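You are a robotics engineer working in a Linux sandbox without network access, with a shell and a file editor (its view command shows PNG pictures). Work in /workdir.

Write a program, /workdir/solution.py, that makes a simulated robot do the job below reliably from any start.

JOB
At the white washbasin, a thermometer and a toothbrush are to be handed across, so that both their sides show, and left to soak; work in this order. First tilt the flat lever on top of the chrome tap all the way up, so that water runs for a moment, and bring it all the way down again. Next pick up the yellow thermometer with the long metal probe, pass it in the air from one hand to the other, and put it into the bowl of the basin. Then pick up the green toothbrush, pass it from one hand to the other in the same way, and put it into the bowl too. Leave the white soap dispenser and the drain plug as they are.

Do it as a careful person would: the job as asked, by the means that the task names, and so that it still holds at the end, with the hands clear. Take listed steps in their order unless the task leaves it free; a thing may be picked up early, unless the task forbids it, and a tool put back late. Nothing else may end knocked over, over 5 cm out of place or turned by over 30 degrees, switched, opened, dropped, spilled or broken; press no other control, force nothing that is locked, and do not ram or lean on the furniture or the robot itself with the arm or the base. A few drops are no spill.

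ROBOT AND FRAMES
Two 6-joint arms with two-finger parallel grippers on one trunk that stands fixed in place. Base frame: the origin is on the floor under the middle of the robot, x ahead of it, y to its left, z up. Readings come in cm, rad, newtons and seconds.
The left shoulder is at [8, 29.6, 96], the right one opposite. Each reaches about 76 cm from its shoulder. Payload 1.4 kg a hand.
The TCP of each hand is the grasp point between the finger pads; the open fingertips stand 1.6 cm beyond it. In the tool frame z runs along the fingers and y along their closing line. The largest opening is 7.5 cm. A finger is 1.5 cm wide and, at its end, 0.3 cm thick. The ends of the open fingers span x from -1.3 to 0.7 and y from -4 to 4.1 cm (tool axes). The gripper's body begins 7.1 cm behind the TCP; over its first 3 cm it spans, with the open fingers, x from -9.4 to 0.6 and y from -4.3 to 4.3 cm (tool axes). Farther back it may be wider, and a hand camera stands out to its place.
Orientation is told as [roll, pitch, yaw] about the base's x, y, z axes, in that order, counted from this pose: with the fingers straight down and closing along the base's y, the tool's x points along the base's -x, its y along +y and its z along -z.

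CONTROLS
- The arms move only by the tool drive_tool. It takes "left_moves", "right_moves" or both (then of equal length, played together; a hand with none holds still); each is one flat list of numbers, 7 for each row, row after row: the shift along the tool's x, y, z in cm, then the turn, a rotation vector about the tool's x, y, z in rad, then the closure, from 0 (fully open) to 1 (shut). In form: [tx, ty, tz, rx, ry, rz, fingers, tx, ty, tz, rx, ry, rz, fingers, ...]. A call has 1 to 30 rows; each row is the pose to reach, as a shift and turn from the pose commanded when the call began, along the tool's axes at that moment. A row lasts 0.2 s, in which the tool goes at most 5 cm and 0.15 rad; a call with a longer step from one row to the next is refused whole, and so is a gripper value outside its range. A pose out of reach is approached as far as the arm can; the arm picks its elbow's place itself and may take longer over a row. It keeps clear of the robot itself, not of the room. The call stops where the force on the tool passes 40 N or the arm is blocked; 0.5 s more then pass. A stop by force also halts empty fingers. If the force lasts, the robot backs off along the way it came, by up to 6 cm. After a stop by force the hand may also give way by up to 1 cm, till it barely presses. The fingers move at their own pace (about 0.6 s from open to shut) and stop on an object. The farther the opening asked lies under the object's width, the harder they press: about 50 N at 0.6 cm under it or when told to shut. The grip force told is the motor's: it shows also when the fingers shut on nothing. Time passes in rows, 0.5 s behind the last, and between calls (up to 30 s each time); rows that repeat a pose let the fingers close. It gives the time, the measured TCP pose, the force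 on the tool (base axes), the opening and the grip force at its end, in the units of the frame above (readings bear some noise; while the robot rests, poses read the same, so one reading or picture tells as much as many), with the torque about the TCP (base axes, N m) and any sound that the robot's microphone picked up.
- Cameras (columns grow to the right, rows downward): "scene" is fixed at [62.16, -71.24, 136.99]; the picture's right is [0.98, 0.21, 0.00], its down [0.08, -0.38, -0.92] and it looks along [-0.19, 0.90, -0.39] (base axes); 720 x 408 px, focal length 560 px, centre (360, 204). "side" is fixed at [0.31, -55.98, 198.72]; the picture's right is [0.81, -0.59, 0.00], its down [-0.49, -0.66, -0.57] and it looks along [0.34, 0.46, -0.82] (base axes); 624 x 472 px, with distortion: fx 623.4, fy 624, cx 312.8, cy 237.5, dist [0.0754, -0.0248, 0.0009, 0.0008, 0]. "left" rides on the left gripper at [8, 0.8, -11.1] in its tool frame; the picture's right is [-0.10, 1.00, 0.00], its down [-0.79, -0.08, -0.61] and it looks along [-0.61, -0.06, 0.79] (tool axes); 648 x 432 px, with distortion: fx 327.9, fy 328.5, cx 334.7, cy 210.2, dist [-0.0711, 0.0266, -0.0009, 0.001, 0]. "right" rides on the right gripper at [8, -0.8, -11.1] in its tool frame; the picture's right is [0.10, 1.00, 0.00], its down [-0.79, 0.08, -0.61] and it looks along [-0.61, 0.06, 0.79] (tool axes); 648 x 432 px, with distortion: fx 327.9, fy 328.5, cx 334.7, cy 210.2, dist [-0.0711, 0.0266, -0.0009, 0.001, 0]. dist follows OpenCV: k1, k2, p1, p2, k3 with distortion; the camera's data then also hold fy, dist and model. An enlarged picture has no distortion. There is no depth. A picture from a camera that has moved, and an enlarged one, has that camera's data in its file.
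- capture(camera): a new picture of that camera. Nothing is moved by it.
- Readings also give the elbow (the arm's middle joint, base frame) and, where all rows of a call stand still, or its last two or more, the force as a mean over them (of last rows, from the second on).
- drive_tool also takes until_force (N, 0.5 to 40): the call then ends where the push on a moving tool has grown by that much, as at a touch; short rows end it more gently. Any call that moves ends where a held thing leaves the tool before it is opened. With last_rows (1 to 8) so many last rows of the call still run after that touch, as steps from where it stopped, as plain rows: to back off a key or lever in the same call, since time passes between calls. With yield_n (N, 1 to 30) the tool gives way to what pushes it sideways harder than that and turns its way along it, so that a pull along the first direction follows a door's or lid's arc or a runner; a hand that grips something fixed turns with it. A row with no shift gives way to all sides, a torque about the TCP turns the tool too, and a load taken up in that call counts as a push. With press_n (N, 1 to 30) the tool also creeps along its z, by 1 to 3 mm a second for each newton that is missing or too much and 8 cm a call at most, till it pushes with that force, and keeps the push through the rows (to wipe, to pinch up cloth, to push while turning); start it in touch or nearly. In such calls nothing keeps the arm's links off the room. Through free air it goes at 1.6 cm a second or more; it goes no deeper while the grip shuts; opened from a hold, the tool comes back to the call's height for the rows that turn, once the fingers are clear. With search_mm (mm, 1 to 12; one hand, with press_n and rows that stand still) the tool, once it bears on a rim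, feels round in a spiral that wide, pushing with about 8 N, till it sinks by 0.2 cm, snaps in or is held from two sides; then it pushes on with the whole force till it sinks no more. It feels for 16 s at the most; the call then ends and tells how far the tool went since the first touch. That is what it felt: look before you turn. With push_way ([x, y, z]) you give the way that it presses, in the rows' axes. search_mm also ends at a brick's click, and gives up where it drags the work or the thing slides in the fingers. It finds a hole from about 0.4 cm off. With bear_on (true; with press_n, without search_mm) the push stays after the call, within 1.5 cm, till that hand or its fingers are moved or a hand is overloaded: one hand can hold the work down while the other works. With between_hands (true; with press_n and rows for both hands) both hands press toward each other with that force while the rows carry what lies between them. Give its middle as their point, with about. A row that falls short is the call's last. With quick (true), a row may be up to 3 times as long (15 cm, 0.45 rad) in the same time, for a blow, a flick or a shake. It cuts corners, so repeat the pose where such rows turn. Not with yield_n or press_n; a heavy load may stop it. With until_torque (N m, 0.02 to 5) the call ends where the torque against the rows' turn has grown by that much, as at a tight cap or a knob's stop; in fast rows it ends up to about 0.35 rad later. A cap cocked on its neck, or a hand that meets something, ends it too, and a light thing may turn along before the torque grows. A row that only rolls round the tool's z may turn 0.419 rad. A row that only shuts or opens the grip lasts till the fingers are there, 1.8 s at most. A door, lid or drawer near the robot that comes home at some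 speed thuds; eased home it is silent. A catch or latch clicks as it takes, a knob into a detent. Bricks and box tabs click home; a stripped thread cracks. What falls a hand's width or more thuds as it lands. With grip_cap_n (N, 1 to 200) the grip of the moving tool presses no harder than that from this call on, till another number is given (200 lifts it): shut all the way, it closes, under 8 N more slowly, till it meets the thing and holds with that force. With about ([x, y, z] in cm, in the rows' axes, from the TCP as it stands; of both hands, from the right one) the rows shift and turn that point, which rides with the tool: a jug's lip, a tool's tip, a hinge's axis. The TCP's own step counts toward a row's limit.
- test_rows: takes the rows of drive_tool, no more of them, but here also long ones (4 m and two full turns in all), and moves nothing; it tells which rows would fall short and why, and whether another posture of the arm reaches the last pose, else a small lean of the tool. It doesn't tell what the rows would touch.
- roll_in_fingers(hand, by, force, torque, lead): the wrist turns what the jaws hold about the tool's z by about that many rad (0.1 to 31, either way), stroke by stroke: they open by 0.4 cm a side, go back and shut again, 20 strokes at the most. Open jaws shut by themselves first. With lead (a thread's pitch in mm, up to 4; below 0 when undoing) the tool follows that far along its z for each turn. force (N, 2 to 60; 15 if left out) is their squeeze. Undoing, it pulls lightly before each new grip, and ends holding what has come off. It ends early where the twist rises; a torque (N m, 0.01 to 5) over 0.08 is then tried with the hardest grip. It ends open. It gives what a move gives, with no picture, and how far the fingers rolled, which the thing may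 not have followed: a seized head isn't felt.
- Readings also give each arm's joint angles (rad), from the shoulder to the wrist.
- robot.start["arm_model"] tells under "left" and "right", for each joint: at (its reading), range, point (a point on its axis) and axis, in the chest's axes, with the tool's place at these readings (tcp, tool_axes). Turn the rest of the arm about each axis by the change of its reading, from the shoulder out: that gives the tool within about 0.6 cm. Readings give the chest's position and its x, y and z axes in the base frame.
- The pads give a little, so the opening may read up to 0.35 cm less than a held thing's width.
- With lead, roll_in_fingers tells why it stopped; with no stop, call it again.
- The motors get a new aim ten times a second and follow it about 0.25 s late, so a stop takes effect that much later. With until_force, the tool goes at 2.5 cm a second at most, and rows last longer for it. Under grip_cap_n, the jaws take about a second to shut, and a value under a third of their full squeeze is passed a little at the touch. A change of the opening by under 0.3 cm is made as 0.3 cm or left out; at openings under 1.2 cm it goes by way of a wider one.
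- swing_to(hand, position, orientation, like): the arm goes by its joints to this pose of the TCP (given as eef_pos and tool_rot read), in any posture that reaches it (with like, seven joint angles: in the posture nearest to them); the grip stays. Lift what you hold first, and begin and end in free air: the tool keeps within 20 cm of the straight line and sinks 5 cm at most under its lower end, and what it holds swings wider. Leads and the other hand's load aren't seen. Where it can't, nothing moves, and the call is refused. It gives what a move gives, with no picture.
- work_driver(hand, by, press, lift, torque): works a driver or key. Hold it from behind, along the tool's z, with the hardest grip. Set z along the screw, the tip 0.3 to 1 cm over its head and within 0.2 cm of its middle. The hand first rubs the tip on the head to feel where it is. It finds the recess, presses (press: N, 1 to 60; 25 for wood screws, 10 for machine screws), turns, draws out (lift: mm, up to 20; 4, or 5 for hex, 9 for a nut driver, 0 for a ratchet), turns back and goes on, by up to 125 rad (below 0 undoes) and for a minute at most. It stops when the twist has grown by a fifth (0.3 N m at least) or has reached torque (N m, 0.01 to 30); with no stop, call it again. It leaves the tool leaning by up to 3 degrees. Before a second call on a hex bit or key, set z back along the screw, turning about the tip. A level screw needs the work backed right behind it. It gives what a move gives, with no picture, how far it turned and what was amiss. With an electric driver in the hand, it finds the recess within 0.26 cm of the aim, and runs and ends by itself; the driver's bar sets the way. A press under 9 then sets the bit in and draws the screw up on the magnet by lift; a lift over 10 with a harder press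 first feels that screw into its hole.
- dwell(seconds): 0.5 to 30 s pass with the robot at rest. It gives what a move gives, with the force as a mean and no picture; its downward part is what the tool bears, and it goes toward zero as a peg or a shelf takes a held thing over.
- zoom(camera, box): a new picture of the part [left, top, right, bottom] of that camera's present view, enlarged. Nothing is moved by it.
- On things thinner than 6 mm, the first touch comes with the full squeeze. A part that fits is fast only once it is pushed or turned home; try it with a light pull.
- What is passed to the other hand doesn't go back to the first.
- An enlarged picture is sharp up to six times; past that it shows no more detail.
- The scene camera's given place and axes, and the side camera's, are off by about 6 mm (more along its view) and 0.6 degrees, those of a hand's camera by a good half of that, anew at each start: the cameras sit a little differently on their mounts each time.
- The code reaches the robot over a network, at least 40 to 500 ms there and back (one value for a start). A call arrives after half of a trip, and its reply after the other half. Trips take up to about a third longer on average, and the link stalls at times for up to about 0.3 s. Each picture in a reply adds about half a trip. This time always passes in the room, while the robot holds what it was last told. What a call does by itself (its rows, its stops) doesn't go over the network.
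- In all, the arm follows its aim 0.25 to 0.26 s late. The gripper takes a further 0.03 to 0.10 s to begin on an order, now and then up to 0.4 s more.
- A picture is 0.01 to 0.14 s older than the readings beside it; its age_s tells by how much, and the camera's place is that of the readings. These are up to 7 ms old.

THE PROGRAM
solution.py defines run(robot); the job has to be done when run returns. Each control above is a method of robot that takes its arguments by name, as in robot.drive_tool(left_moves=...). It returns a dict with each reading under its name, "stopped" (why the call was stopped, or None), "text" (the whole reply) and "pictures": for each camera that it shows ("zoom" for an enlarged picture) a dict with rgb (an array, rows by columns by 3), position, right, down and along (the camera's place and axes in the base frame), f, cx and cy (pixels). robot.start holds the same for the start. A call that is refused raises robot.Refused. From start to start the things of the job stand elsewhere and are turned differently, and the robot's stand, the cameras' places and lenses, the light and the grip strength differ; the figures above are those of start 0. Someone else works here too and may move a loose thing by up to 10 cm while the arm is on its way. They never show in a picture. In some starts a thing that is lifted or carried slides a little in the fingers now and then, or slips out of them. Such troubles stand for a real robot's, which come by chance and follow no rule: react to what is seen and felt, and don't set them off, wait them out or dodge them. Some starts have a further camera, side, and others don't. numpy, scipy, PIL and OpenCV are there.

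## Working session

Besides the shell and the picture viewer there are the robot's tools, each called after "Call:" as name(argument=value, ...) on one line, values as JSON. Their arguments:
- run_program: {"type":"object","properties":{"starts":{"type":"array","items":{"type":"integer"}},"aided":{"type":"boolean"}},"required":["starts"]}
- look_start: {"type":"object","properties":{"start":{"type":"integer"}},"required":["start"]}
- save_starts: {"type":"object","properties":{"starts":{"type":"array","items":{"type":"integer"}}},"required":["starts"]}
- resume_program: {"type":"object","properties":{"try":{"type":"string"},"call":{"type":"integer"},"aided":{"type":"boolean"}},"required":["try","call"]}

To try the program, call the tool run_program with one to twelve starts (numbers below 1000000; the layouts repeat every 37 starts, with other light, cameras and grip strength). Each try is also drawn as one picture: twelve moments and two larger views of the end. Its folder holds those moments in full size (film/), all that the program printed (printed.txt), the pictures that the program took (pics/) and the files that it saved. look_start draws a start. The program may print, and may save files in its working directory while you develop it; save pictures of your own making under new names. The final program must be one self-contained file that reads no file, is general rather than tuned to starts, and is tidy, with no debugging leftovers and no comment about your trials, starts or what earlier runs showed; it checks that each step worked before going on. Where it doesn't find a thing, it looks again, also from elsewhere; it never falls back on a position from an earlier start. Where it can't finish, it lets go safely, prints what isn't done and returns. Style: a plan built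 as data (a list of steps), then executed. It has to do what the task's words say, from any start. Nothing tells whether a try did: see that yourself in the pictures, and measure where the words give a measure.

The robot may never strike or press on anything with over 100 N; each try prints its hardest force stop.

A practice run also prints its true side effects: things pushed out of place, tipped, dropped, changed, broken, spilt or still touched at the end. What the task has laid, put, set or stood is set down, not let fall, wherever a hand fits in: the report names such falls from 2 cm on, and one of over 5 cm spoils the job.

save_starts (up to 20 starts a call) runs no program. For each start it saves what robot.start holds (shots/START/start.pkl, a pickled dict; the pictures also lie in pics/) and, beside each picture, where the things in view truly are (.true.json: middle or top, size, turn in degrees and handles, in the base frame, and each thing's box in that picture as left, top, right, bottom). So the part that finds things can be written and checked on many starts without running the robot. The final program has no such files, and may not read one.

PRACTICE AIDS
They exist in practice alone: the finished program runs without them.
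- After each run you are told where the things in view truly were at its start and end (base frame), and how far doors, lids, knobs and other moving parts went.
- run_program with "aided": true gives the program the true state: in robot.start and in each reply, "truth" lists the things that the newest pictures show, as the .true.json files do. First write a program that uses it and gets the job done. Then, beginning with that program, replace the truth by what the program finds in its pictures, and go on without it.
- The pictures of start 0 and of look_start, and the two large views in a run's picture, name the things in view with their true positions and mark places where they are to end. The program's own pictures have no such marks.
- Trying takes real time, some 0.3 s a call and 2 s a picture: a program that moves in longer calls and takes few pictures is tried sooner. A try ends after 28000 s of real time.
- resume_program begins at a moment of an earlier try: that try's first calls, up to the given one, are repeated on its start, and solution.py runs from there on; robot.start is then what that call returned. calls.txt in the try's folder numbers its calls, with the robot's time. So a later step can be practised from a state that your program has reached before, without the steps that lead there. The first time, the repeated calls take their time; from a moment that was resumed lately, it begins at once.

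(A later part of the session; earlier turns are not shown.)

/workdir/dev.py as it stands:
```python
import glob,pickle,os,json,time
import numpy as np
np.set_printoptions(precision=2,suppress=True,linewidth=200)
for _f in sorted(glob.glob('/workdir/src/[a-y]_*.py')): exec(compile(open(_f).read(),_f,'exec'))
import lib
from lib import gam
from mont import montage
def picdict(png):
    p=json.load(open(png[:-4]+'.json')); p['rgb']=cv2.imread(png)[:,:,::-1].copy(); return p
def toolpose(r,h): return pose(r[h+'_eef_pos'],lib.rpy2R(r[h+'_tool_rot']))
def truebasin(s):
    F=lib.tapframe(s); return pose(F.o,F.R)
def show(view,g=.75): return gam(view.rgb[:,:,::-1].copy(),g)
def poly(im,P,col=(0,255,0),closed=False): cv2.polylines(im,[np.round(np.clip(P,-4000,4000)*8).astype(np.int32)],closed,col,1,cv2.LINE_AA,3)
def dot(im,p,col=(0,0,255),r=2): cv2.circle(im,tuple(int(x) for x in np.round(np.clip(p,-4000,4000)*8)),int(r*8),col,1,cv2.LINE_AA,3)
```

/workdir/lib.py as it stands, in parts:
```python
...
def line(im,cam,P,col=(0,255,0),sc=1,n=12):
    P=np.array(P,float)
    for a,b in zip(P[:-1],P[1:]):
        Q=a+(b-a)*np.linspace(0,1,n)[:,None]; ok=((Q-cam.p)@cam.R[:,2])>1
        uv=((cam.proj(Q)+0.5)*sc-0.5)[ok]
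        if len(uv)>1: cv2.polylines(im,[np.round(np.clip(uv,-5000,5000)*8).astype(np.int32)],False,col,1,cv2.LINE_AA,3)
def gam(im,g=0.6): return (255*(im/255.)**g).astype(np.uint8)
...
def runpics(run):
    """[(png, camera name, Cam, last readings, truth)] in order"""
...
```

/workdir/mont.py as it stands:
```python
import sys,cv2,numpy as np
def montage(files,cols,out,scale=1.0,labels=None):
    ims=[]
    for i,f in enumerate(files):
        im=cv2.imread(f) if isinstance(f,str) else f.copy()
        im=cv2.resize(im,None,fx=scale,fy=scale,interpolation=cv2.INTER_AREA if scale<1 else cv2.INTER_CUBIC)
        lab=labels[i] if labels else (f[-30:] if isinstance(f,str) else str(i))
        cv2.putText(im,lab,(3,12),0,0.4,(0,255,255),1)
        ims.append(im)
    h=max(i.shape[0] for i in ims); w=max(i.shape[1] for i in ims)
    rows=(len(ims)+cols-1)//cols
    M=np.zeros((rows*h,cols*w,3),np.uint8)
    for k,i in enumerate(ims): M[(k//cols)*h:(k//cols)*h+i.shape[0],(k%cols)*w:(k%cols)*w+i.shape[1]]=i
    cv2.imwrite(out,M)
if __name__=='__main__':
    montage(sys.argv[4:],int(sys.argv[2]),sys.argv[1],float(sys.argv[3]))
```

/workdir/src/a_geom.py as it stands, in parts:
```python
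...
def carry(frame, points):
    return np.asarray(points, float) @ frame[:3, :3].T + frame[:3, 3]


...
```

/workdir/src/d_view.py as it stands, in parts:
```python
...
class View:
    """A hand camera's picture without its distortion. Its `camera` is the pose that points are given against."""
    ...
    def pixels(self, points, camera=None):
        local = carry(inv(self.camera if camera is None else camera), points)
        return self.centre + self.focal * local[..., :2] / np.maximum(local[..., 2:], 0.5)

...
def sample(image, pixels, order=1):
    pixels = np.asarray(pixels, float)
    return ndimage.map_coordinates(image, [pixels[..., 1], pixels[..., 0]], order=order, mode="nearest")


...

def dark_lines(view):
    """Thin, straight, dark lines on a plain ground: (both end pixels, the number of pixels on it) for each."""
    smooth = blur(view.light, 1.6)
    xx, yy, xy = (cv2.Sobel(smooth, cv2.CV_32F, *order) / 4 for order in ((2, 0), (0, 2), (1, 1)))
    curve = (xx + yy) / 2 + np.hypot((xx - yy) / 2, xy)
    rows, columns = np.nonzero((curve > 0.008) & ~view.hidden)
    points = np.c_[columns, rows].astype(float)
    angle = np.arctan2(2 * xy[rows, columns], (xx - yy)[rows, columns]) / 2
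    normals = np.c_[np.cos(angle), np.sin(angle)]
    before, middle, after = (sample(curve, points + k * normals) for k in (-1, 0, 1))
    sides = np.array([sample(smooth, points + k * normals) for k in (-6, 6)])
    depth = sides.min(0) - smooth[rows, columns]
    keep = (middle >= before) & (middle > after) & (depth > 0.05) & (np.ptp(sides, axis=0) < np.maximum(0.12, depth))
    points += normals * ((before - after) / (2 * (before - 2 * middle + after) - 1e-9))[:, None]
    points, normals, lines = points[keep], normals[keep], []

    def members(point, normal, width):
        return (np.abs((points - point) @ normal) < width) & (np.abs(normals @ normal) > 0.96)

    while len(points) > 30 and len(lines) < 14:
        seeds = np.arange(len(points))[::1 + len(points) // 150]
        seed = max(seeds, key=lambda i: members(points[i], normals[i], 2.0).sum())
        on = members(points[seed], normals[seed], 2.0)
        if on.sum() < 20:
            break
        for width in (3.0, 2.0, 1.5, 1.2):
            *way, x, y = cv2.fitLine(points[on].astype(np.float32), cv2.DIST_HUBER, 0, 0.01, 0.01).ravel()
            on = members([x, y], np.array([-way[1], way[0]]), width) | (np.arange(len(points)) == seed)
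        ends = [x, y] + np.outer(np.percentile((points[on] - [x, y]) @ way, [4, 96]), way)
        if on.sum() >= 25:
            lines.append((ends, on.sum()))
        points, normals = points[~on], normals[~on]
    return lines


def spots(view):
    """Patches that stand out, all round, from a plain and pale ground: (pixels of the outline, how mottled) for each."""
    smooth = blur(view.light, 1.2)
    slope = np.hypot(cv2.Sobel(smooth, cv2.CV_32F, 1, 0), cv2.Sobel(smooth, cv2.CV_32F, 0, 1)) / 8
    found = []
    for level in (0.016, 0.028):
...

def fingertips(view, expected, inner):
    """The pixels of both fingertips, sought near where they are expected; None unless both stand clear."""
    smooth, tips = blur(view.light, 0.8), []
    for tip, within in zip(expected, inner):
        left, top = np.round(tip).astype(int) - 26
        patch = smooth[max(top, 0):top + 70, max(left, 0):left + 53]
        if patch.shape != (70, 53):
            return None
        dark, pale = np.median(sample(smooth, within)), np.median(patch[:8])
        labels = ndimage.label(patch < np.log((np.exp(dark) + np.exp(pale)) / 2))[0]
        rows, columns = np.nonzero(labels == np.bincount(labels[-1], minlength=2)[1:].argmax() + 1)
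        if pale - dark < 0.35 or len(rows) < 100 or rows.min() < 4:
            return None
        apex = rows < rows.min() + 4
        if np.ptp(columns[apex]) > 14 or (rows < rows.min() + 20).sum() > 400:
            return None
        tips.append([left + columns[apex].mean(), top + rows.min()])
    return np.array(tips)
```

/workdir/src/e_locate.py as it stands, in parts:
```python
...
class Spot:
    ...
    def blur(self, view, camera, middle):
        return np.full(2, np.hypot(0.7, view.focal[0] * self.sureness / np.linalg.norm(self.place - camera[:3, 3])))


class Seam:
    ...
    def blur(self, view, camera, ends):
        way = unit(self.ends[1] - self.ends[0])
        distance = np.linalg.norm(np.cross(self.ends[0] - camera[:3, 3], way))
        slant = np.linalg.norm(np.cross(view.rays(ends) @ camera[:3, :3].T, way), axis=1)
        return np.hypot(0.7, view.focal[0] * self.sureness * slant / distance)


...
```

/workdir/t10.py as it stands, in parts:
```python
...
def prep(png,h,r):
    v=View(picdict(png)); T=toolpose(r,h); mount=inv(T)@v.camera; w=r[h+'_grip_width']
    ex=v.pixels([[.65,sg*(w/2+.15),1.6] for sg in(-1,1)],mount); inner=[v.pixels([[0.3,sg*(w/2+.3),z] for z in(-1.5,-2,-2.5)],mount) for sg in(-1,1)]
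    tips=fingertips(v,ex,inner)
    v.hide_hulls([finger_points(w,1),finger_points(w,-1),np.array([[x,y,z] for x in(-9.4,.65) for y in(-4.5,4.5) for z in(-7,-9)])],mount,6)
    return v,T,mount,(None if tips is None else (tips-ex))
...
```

View /workdir/v/fit1.png

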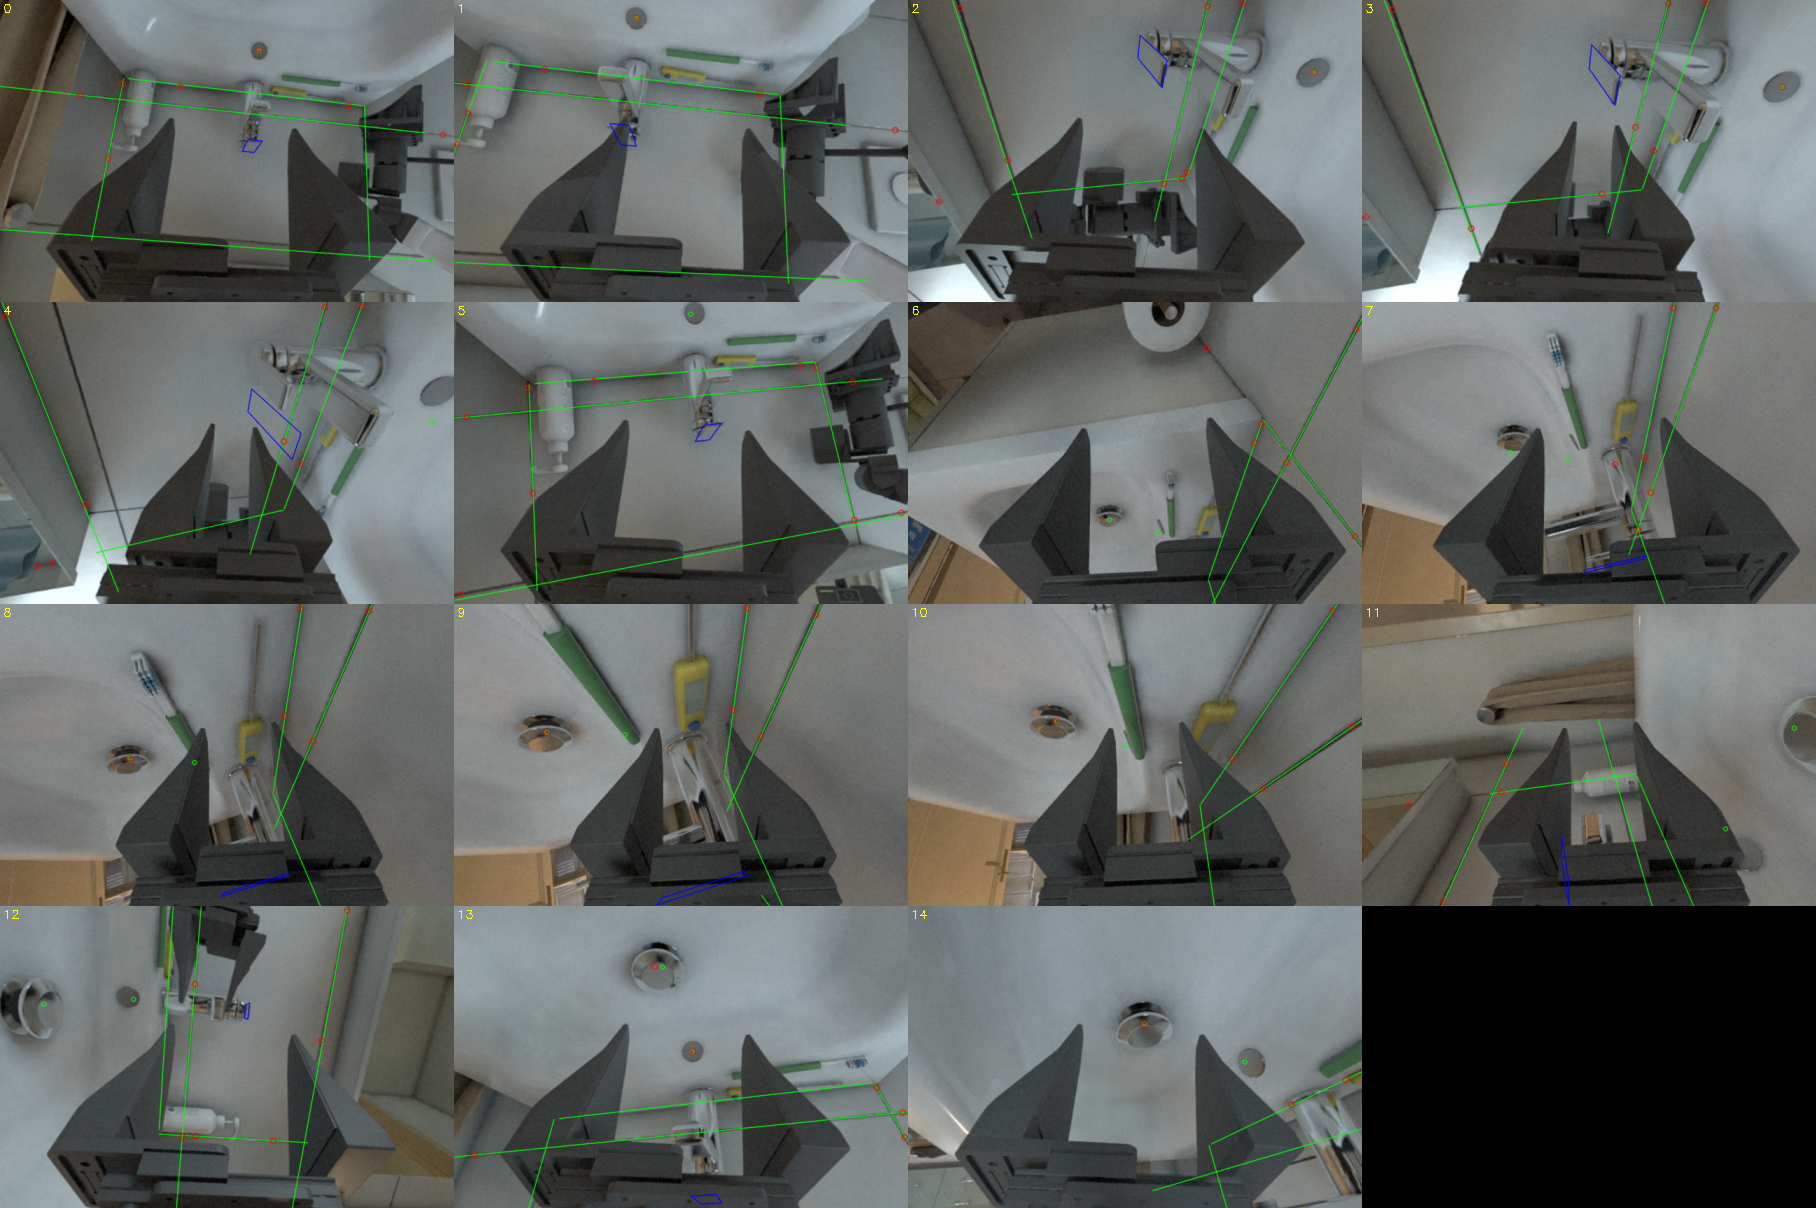

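```bash
cd /workdir && cat > t11.py <<'E'
from dev import *
ims=[]
for s in (1,12,23,30):
    P=lib.runpics(f'runs/005_start{s}'); B=truebasin(s)
    for k in (6,8,10,12,13,14):
        png,h,_,r,tr=P[k]; v=View(picdict(png)); 
        b=[t for t in tr if 'plug' in t['name'] and 'box' in t]
        if not b: ims.append(np.zeros((300,300,3),np.uint8)); continue
        x0,y0,x1,y1=b[-1]['box']; im=gam(cv2.imread(png),.8); c=np.array([(x0+x1)/2,(y0+y1)/2]); r_=max(x1-x0,y1-y0)*.8+4
        sc=150/r_; M=np.array([[sc,0,150-c[0]*sc],[0,sc,150-c[1]*sc]]); o=cv2.warpAffine(im,M,(300,300),flags=cv2.INTER_CUBIC)
        poly(o,np.array([[x0,y0],[x1,y0],[x1,y1],[x0,y1]])@M[:,:2].T+M[:,2],(0,255,0),True); ims.append(o)
print([t for t in tr if 'plug' in t['name']])
montage(ims,6,'v/a.png',1)
E
python3 t11.py
```

```text
[{'name': 'pop-up plug', 'centre': [55.5, -11.0, 77.7], 'handles': [[55.5, -11.0, 77.7]], 'moves': 'slides', 'axis': [0.0, 0.0, -1.0], 'now': 0.0, 'shut_open': [0.0, 1.4]}]
```

View /workdir/v/a.png

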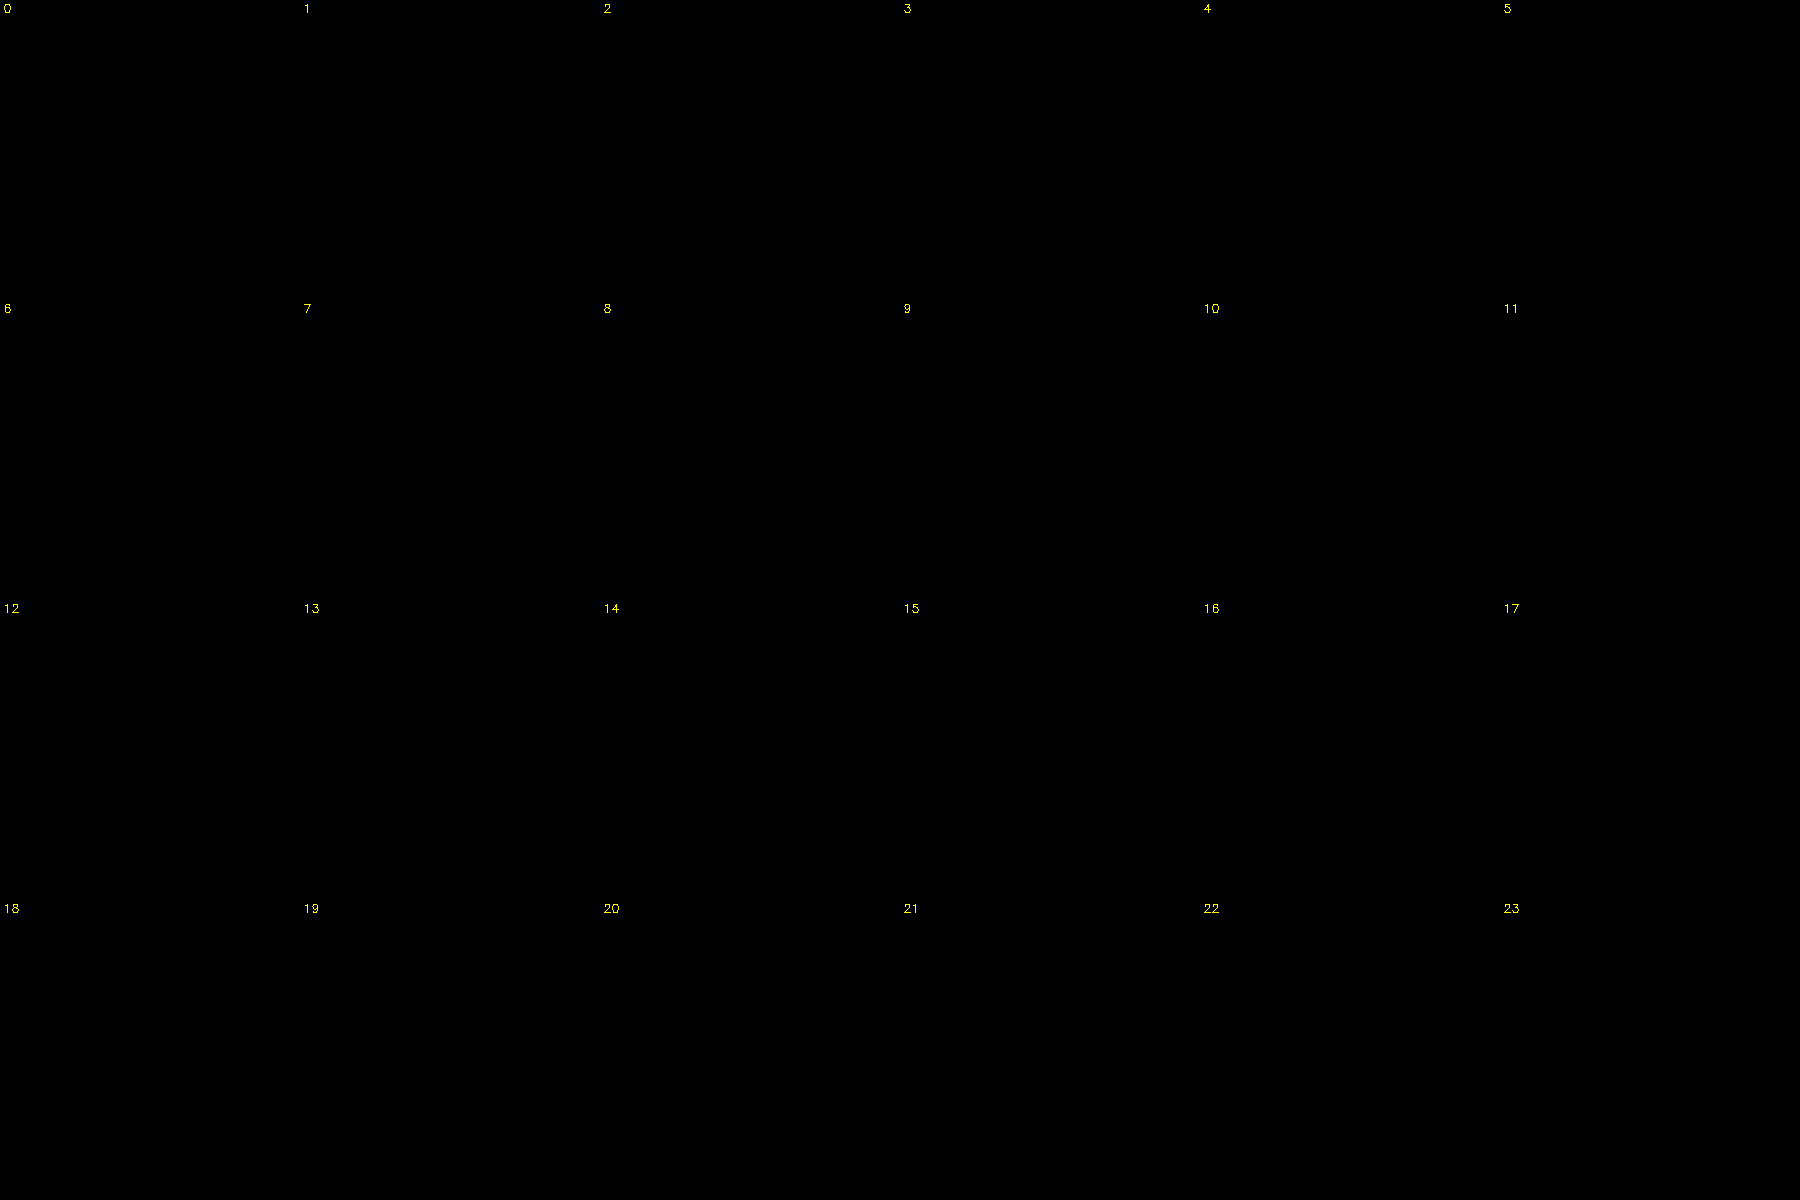

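```bash
cd /workdir && cat > t11.py <<'E'
from dev import *
ims=[]
for s in (1,12,23):
    P=lib.runpics(f'runs/005_start{s}'); B=truebasin(s)
    for k in (6,9,10,12,13,14):
        png,h,_,r,tr=P[k]; v=View(picdict(png)); cam=inv(B)@v.camera
        c=v.pixels(PLUG,cam); r_=328*7/carry(inv(cam),PLUG)[2]
        sm=blur(v.light,1.0); sharp=np.abs(sm-blur(v.light,2.5)); sharp=blur(sharp,1.0)
        sc=130/r_; M=np.array([[sc,0,130-c[0]*sc],[0,sc,130-c[1]*sc]]); o=cv2.warpAffine(show(v),M,(260,260),flags=cv2.INTER_CUBIC)
        o2=cv2.warpAffine(np.clip(sharp*4000,0,255).astype(np.uint8),M,(260,260)); ims.append(np.r_[o,cv2.cvtColor(o2,cv2.COLOR_GRAY2BGR)])
montage(ims,6,'v/a.png',1)
print(P[0][4])
E
python3 t11.py
```

```text
[{'name': 'basin tap lever', 'centre': [65.4, 1.8, 100.6], 'handles': [[61.8, -1.8, 101.0]], 'moves': 'turns', 'axis': [-0.71, 0.71, 0.0], 'pivot': [67.5, 3.8, 100.0], 'now': -0.0, 'shut_open': [0.0, 28.0]}, {'name': 'bath thermometer', 'centre': [56.0, 12.0, 86.4], 'size': [18.8, 2.6, 1.4], 'yaw': -48.0, 'tilt': 1, 'foot_top_z': [85.6, 87.1]}, {'name': 'washbasin', 'centre': [55.2, -8.9, 79.8], 'size': [44.3, 59.5, 12.0], 'yaw': 45.0, 'tilt': 0, 'foot_top_z': [73.8, 85.8]}, {'name': 'toothbrush', 'centre': [42.2, 16.1, 86.5], 'size': [17.9, 1.2, 1.7], 'yaw': 50.0, 'tilt': 1, 'foot_top_z': [85.6, 87.4]}, {'name': 'bath thermometer button', 'centre': [50.7, 18.0, 87.3], 'moves': 'slides', 'axis': [-0.02, -0.02, -1.0], 'now': -0.0, 'shut_open': [0.0, 0.3]}, {'name': 'toilet roll', 'centre': [38.9, 28.3, 67.7], 'size': [10.8, 10.8, 9.6], 'yaw': 45.0, 'tilt': 0, 'foot_top_z': [62.9, 72.5]}, {'name': 'flush plate small button', 'centre': [31.8, 43.7, 103.8], 'moves': 'slides', 'axis': [0.71, 0.71, 0.0], 'now': -0.0, 'shut_open': [0.0, 0.3]}, {'name':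 'pop-up plug', 'centre': [55.5, -11.0, 77.7], 'handles': [[55.5, -11.0, 77.7]], 'moves': 'slides', 'axis': [0.0, 0.0, -1.0], 'now': 0.0, 'shut_open': [0.0, 1.4]}, {'name': 'flush plate large button', 'centre': [24.9, 50.5, 103.8], 'moves': 'slides', 'axis': [0.71, 0.71, 0.0], 'now': -0.0, 'shut_open': [0.0, 0.3]}, {'name': 'basin tap collar', 'centre': [66.6, 3.0, 98.9], 'moves': 'turns', 'axis': [0.0, 0.0, 1.0], 'pivot': [66.6, 3.0, 98.0], 'now': -0.0, 'shut_open': [-45.0, 45.0]}, {'name': 'white hand soap dispenser pump', 'centre': [80.9, -8.1, 102.7], 'moves': 'slides', 'axis': [-0.02, -0.02, -1.0], 'now': -0.0, 'shut_open': [0.0, 1.4]}, {'name': 'hand soap dispenser', 'centre': [80.1, -7.7, 92.9], 'size': [5.6, 5.0, 14.6], 'yaw': 45.0, 'tilt': 2, 'foot_top_z': [85.5, 100.3]}]
```

View /workdir/v/a.png

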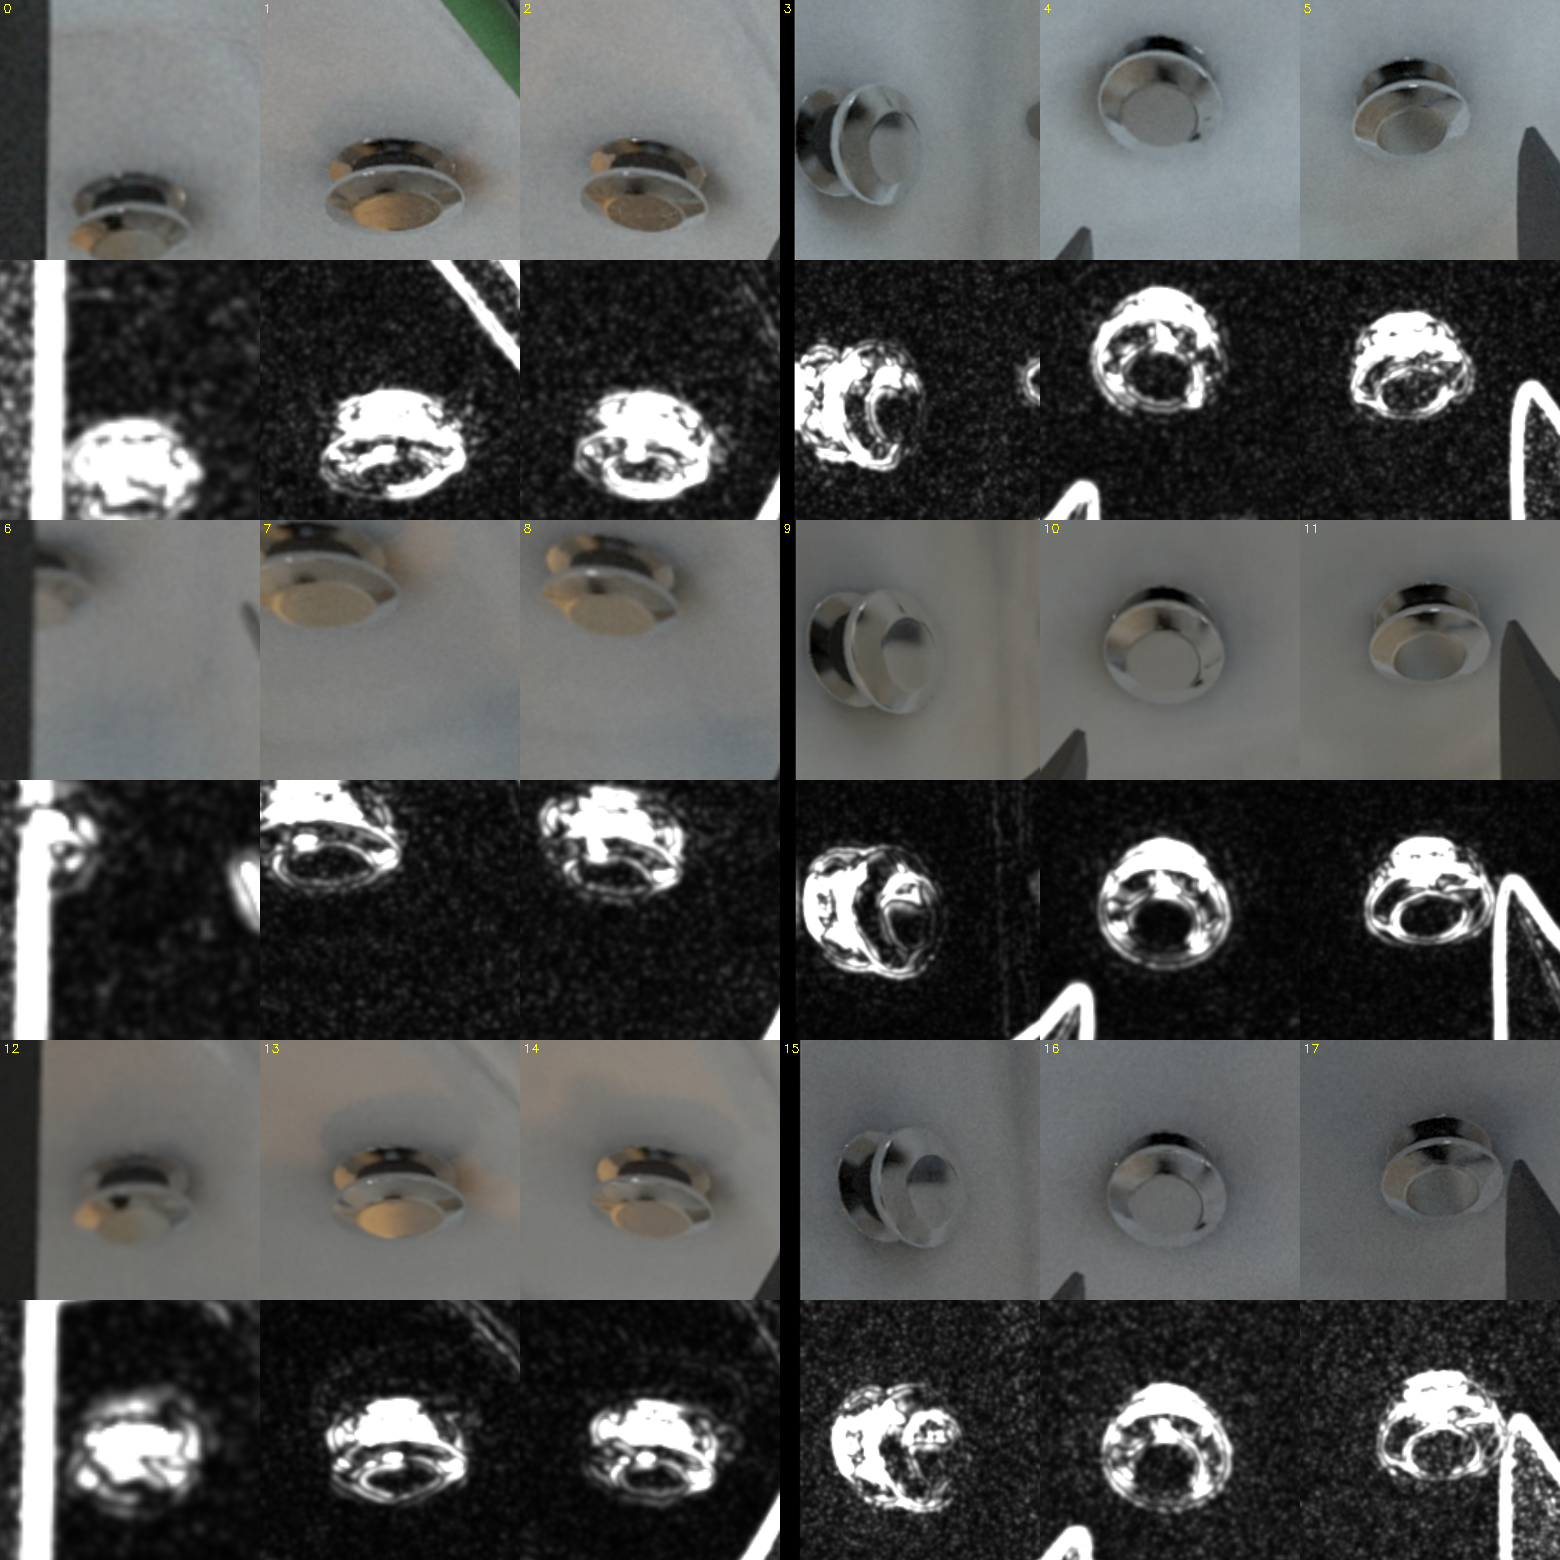

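```bash
cd /workdir && python3 - <<'E'
import re
s=open('src/d_view.py').read()
a=s.index('def dark_lines'); b=s.index('def fingertips')
s=s[:a]+'''def dark_lines(view):
    """Thin, straight, dark lines on a plain ground: the pixels along each, in their order."""
    smooth = blur(view.light, 1.6)
    xx, yy, xy = (cv2.Sobel(smooth, cv2.CV_32F, *order) / 4 for order in ((2, 0), (0, 2), (1, 1)))
    curve = (xx + yy) / 2 + np.hypot((xx - yy) / 2, xy)
    rows, columns = np.nonzero((curve > 0.006) & ~view.hidden)
    points = np.c_[columns, rows].astype(float)
    angle = np.arctan2(2 * xy[rows, columns], (xx - yy)[rows, columns]) / 2
    normals = np.c_[np.cos(angle), np.sin(angle)]
    before, middle, after = (sample(curve, points + k * normals) for k in (-1, 0, 1))
    sides = np.array([sample(smooth, points + k * normals) for k in (-9, -6, 6, 9)])
    depth = sides.min(0) - smooth[rows, columns]
    keep = (middle >= before) & (middle > after) & (depth > 0.04) & (np.ptp(sides, axis=0) < np.maximum(0.16, depth))
    points += normals * ((before - after) / (2 * (before - 2 * middle + after) - 1e-9))[:, None]
    points, normals, lines = points[keep], normals[keep], []

    def members(point, normal, width):
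        """Indices of the points that lie in unbroken runs along a line."""
        on = np.flatnonzero((np.abs((points - point) @ normal) < width) & (np.abs(normals @ normal) > 0.95))
        along = points[on] @ [normal[1], -normal[0]]
        runs = np.r_[0, np.cumsum(np.diff(np.sort(along)) > 6)][:len(on)]
        return on[np.argsort(along)][np.bincount(runs)[runs] >= 9]

    while len(points) > 25 and len(lines) < 14:
        on = max((members(points[i], normals[i], 2.0) for i in range(0, len(points), 1 + len(points) // 100)), key=len)
        if len(on) < 15:
            break
        used = on
        for width in (4.0, 3.0, 2.0, 1.5):
            if len(on) >= 15:
                *way, x, y = cv2.fitLine(points[on].astype(np.float32), cv2.DIST_HUBER, 0, 0.01, 0.01).ravel()
                on = members([x, y], np.array([-way[1], way[0]]), width)
        if len(on) >= 25:
            lines.append([x, y] + np.outer((points[on] - [x, y]) @ way, way))
        points, normals = (np.delete(each, np.r_[used, on], axis=0) for each in (points, normals))
    return lines


def edge_field(view):
    """For each pixel, how plainly it lies on an edge, times the cosine and sine of twice that edge's angle."""
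    sharp = blur(view.light, 1.0) - blur(view.light, 4.0)
    slope = (cv2.Sobel(sharp, cv2.CV_32F, 1, 0) + 1j * cv2.Sobel(sharp, cv2.CV_32F, 0, 1)) / 8
    floor = max(0.006, 2 * np.median(np.abs(slope[~view.hidden])))
    return np.where(view.hidden, 0, slope ** 2 / (np.abs(slope) ** 2 + floor ** 2))


def match_outline(field, pixels, ways):
    """For each shift of an outline (pixels from its middle, and its direction at each), how well edges follow it."""
    half = int(np.abs(pixels).max()) + 2
    kernel = np.zeros((2 * half + 1,) * 2, complex)
    turn = (ways[:, 1] - 1j * ways[:, 0]) ** 2
    low = np.floor(pixels).astype(int)
    for corner in itertools.product((0, 1), repeat=2):
        weight = np.prod(1 - np.abs(pixels - low - corner), axis=1)
        np.add.at(kernel, tuple((low + corner + half).T[::-1]), weight * turn)
    kernel /= np.abs(turn).sum()
    return sum(cv2.filter2D(part(field).astype(np.float32), -1, part(kernel).astype(np.float32), borderType=cv2.BORDER_CONSTANT)
               for part in (np.real, np.imag))


def peaks(score, count, least):
    """The highest peaks of a map: (pixel, height) for each."""
    rows, columns = np.nonzero(((score == cv2.dilate(score, np.ones((9, 9)))) & (score > least))[1:-1, 1:-1])
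    found = []
    for row, column in sorted(zip(rows + 1, columns + 1), key=lambda at: -score[at])[:count]:
        lines = score[row, column - 1:column + 2], score[row - 1:row + 2, column]
        offset = [(a - c) / (2 * (a - 2 * b + c) - 1e-9) for a, b, c in lines]
        found.append((np.add([column, row], offset), score[row, column]))
    return found


'''+s[b:]
open('src/d_view.py','w').write(s)
E
cat > t12.py <<'E'
from dev import *
from t10 import prep
from scipy.optimize import minimize
D=[]
for s in (1,5,12,18,23,30):
    P=lib.runpics(f'runs/005_start{s}'); B=truebasin(s)
    for k in (9,10,12,13,14):
        png,h,_,r,tr=P[k]; v,T,m,_=prep(png,h,r); cam=inv(B)@v.camera
        c=v.pixels(PLUG,cam).astype(int); F=edge_field(v); F=np.pad(F,150)[c[1]+20:c[1]+280,c[0]+20:c[0]+280]
        D.append((v,cam,F,c))
def outline(v,cam,p,sc=1):
    r0,z0,r1,r2,z2=p; a=np.linspace(0,2*np.pi,73); ring=np.c_[np.cos(a),np.sin(a),0*a]; o=v.pixels(PLUG,cam); px=[];ws=[]
    for r,z in ((r0,z0),(r1,0),(r2,z2)):
        P=PLUG+ring*r+z*Z; q=(v.pixels(P,cam)-o)*sc; keep=np.ones(72,bool)
        if z<0:
            hit=P+(cam[:3,3]-P)*((PLUG[2]-P[:,2])/(cam[2,3]-P[:,2]))[:,None]; keep=np.linalg.norm(hit-PLUG,axis=1)[:-1]>r1
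        px.append(((q[1:]+q[:-1])/2)[keep]); d=np.diff(q,axis=0); ws.append((d/np.linalg.norm(d,axis=1)[:,None]**.5)[keep])
    return np.concatenate(px),np.concatenate(ws)
def sc(p,ret=False):
    S=[max(match_outline(F,*outline(v,cam,p,k)).max() for k in(.97,1,1.03)) for v,cam,F,c in D]
    return np.array(S) if ret else -np.mean(S)
p=np.array([3.1,-2,3.2,1.9,.7])
for step in(.2,.1,.05):
  for rep in range(2):
    for i in range(5):
        p=min((p+k*step*np.eye(5)[i] for k in(-1,0,1)),key=sc)
    print(p,sc(p))
print(sc(p,True).reshape(-1,5))
ims=[]
for v,cam,F,c in D[:15]:
    px,ws=outline(v,cam,p); pk=peaks(match_outline(F,px,ws),1,0)[0][0]+c-130
    im=cv2.resize(np.pad(show(v),((80,80),(80,80),(0,0)))[int(pk[1])+20:int(pk[1])+140,int(pk[0])+20:int(pk[0])+140],None,fx=2.5,fy=2.5,interpolation=cv2.INTER_CUBIC)
    for q in px[::2]: dot(im,(q+pk-pk.astype(int)+60+.5)*2.5-.5,(0,0,255),.5)
    ims.append(im)
montage(ims,5,'v/a.png')
E
python3 t12.py
```

```text
[ 2.9 -1.8  3.2  1.9  0.7] -0.6678782
[ 2.9 -1.8  3.2  1.9  0.7] -0.6678782
[ 2.9 -1.9  3.2  1.9  0.7] -0.6712599
[ 2.9 -1.9  3.2  1.9  0.7] -0.6712599
[ 2.85 -1.95  3.25  1.9   0.7 ] -0.6761047
[ 2.9  -1.95  3.25  1.9   0.7 ] -0.6798617
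[[0.67 0.74 0.55 0.74 0.67]
 [0.68 0.7  0.6  0.74 0.78]
 [0.49 0.49 0.66 0.82 0.76]
 [0.81 0.79 0.73 0.76 0.69]
 [0.69 0.66 0.51 0.72 0.65]
 [0.68 0.66 0.6  0.7  0.65]]
```

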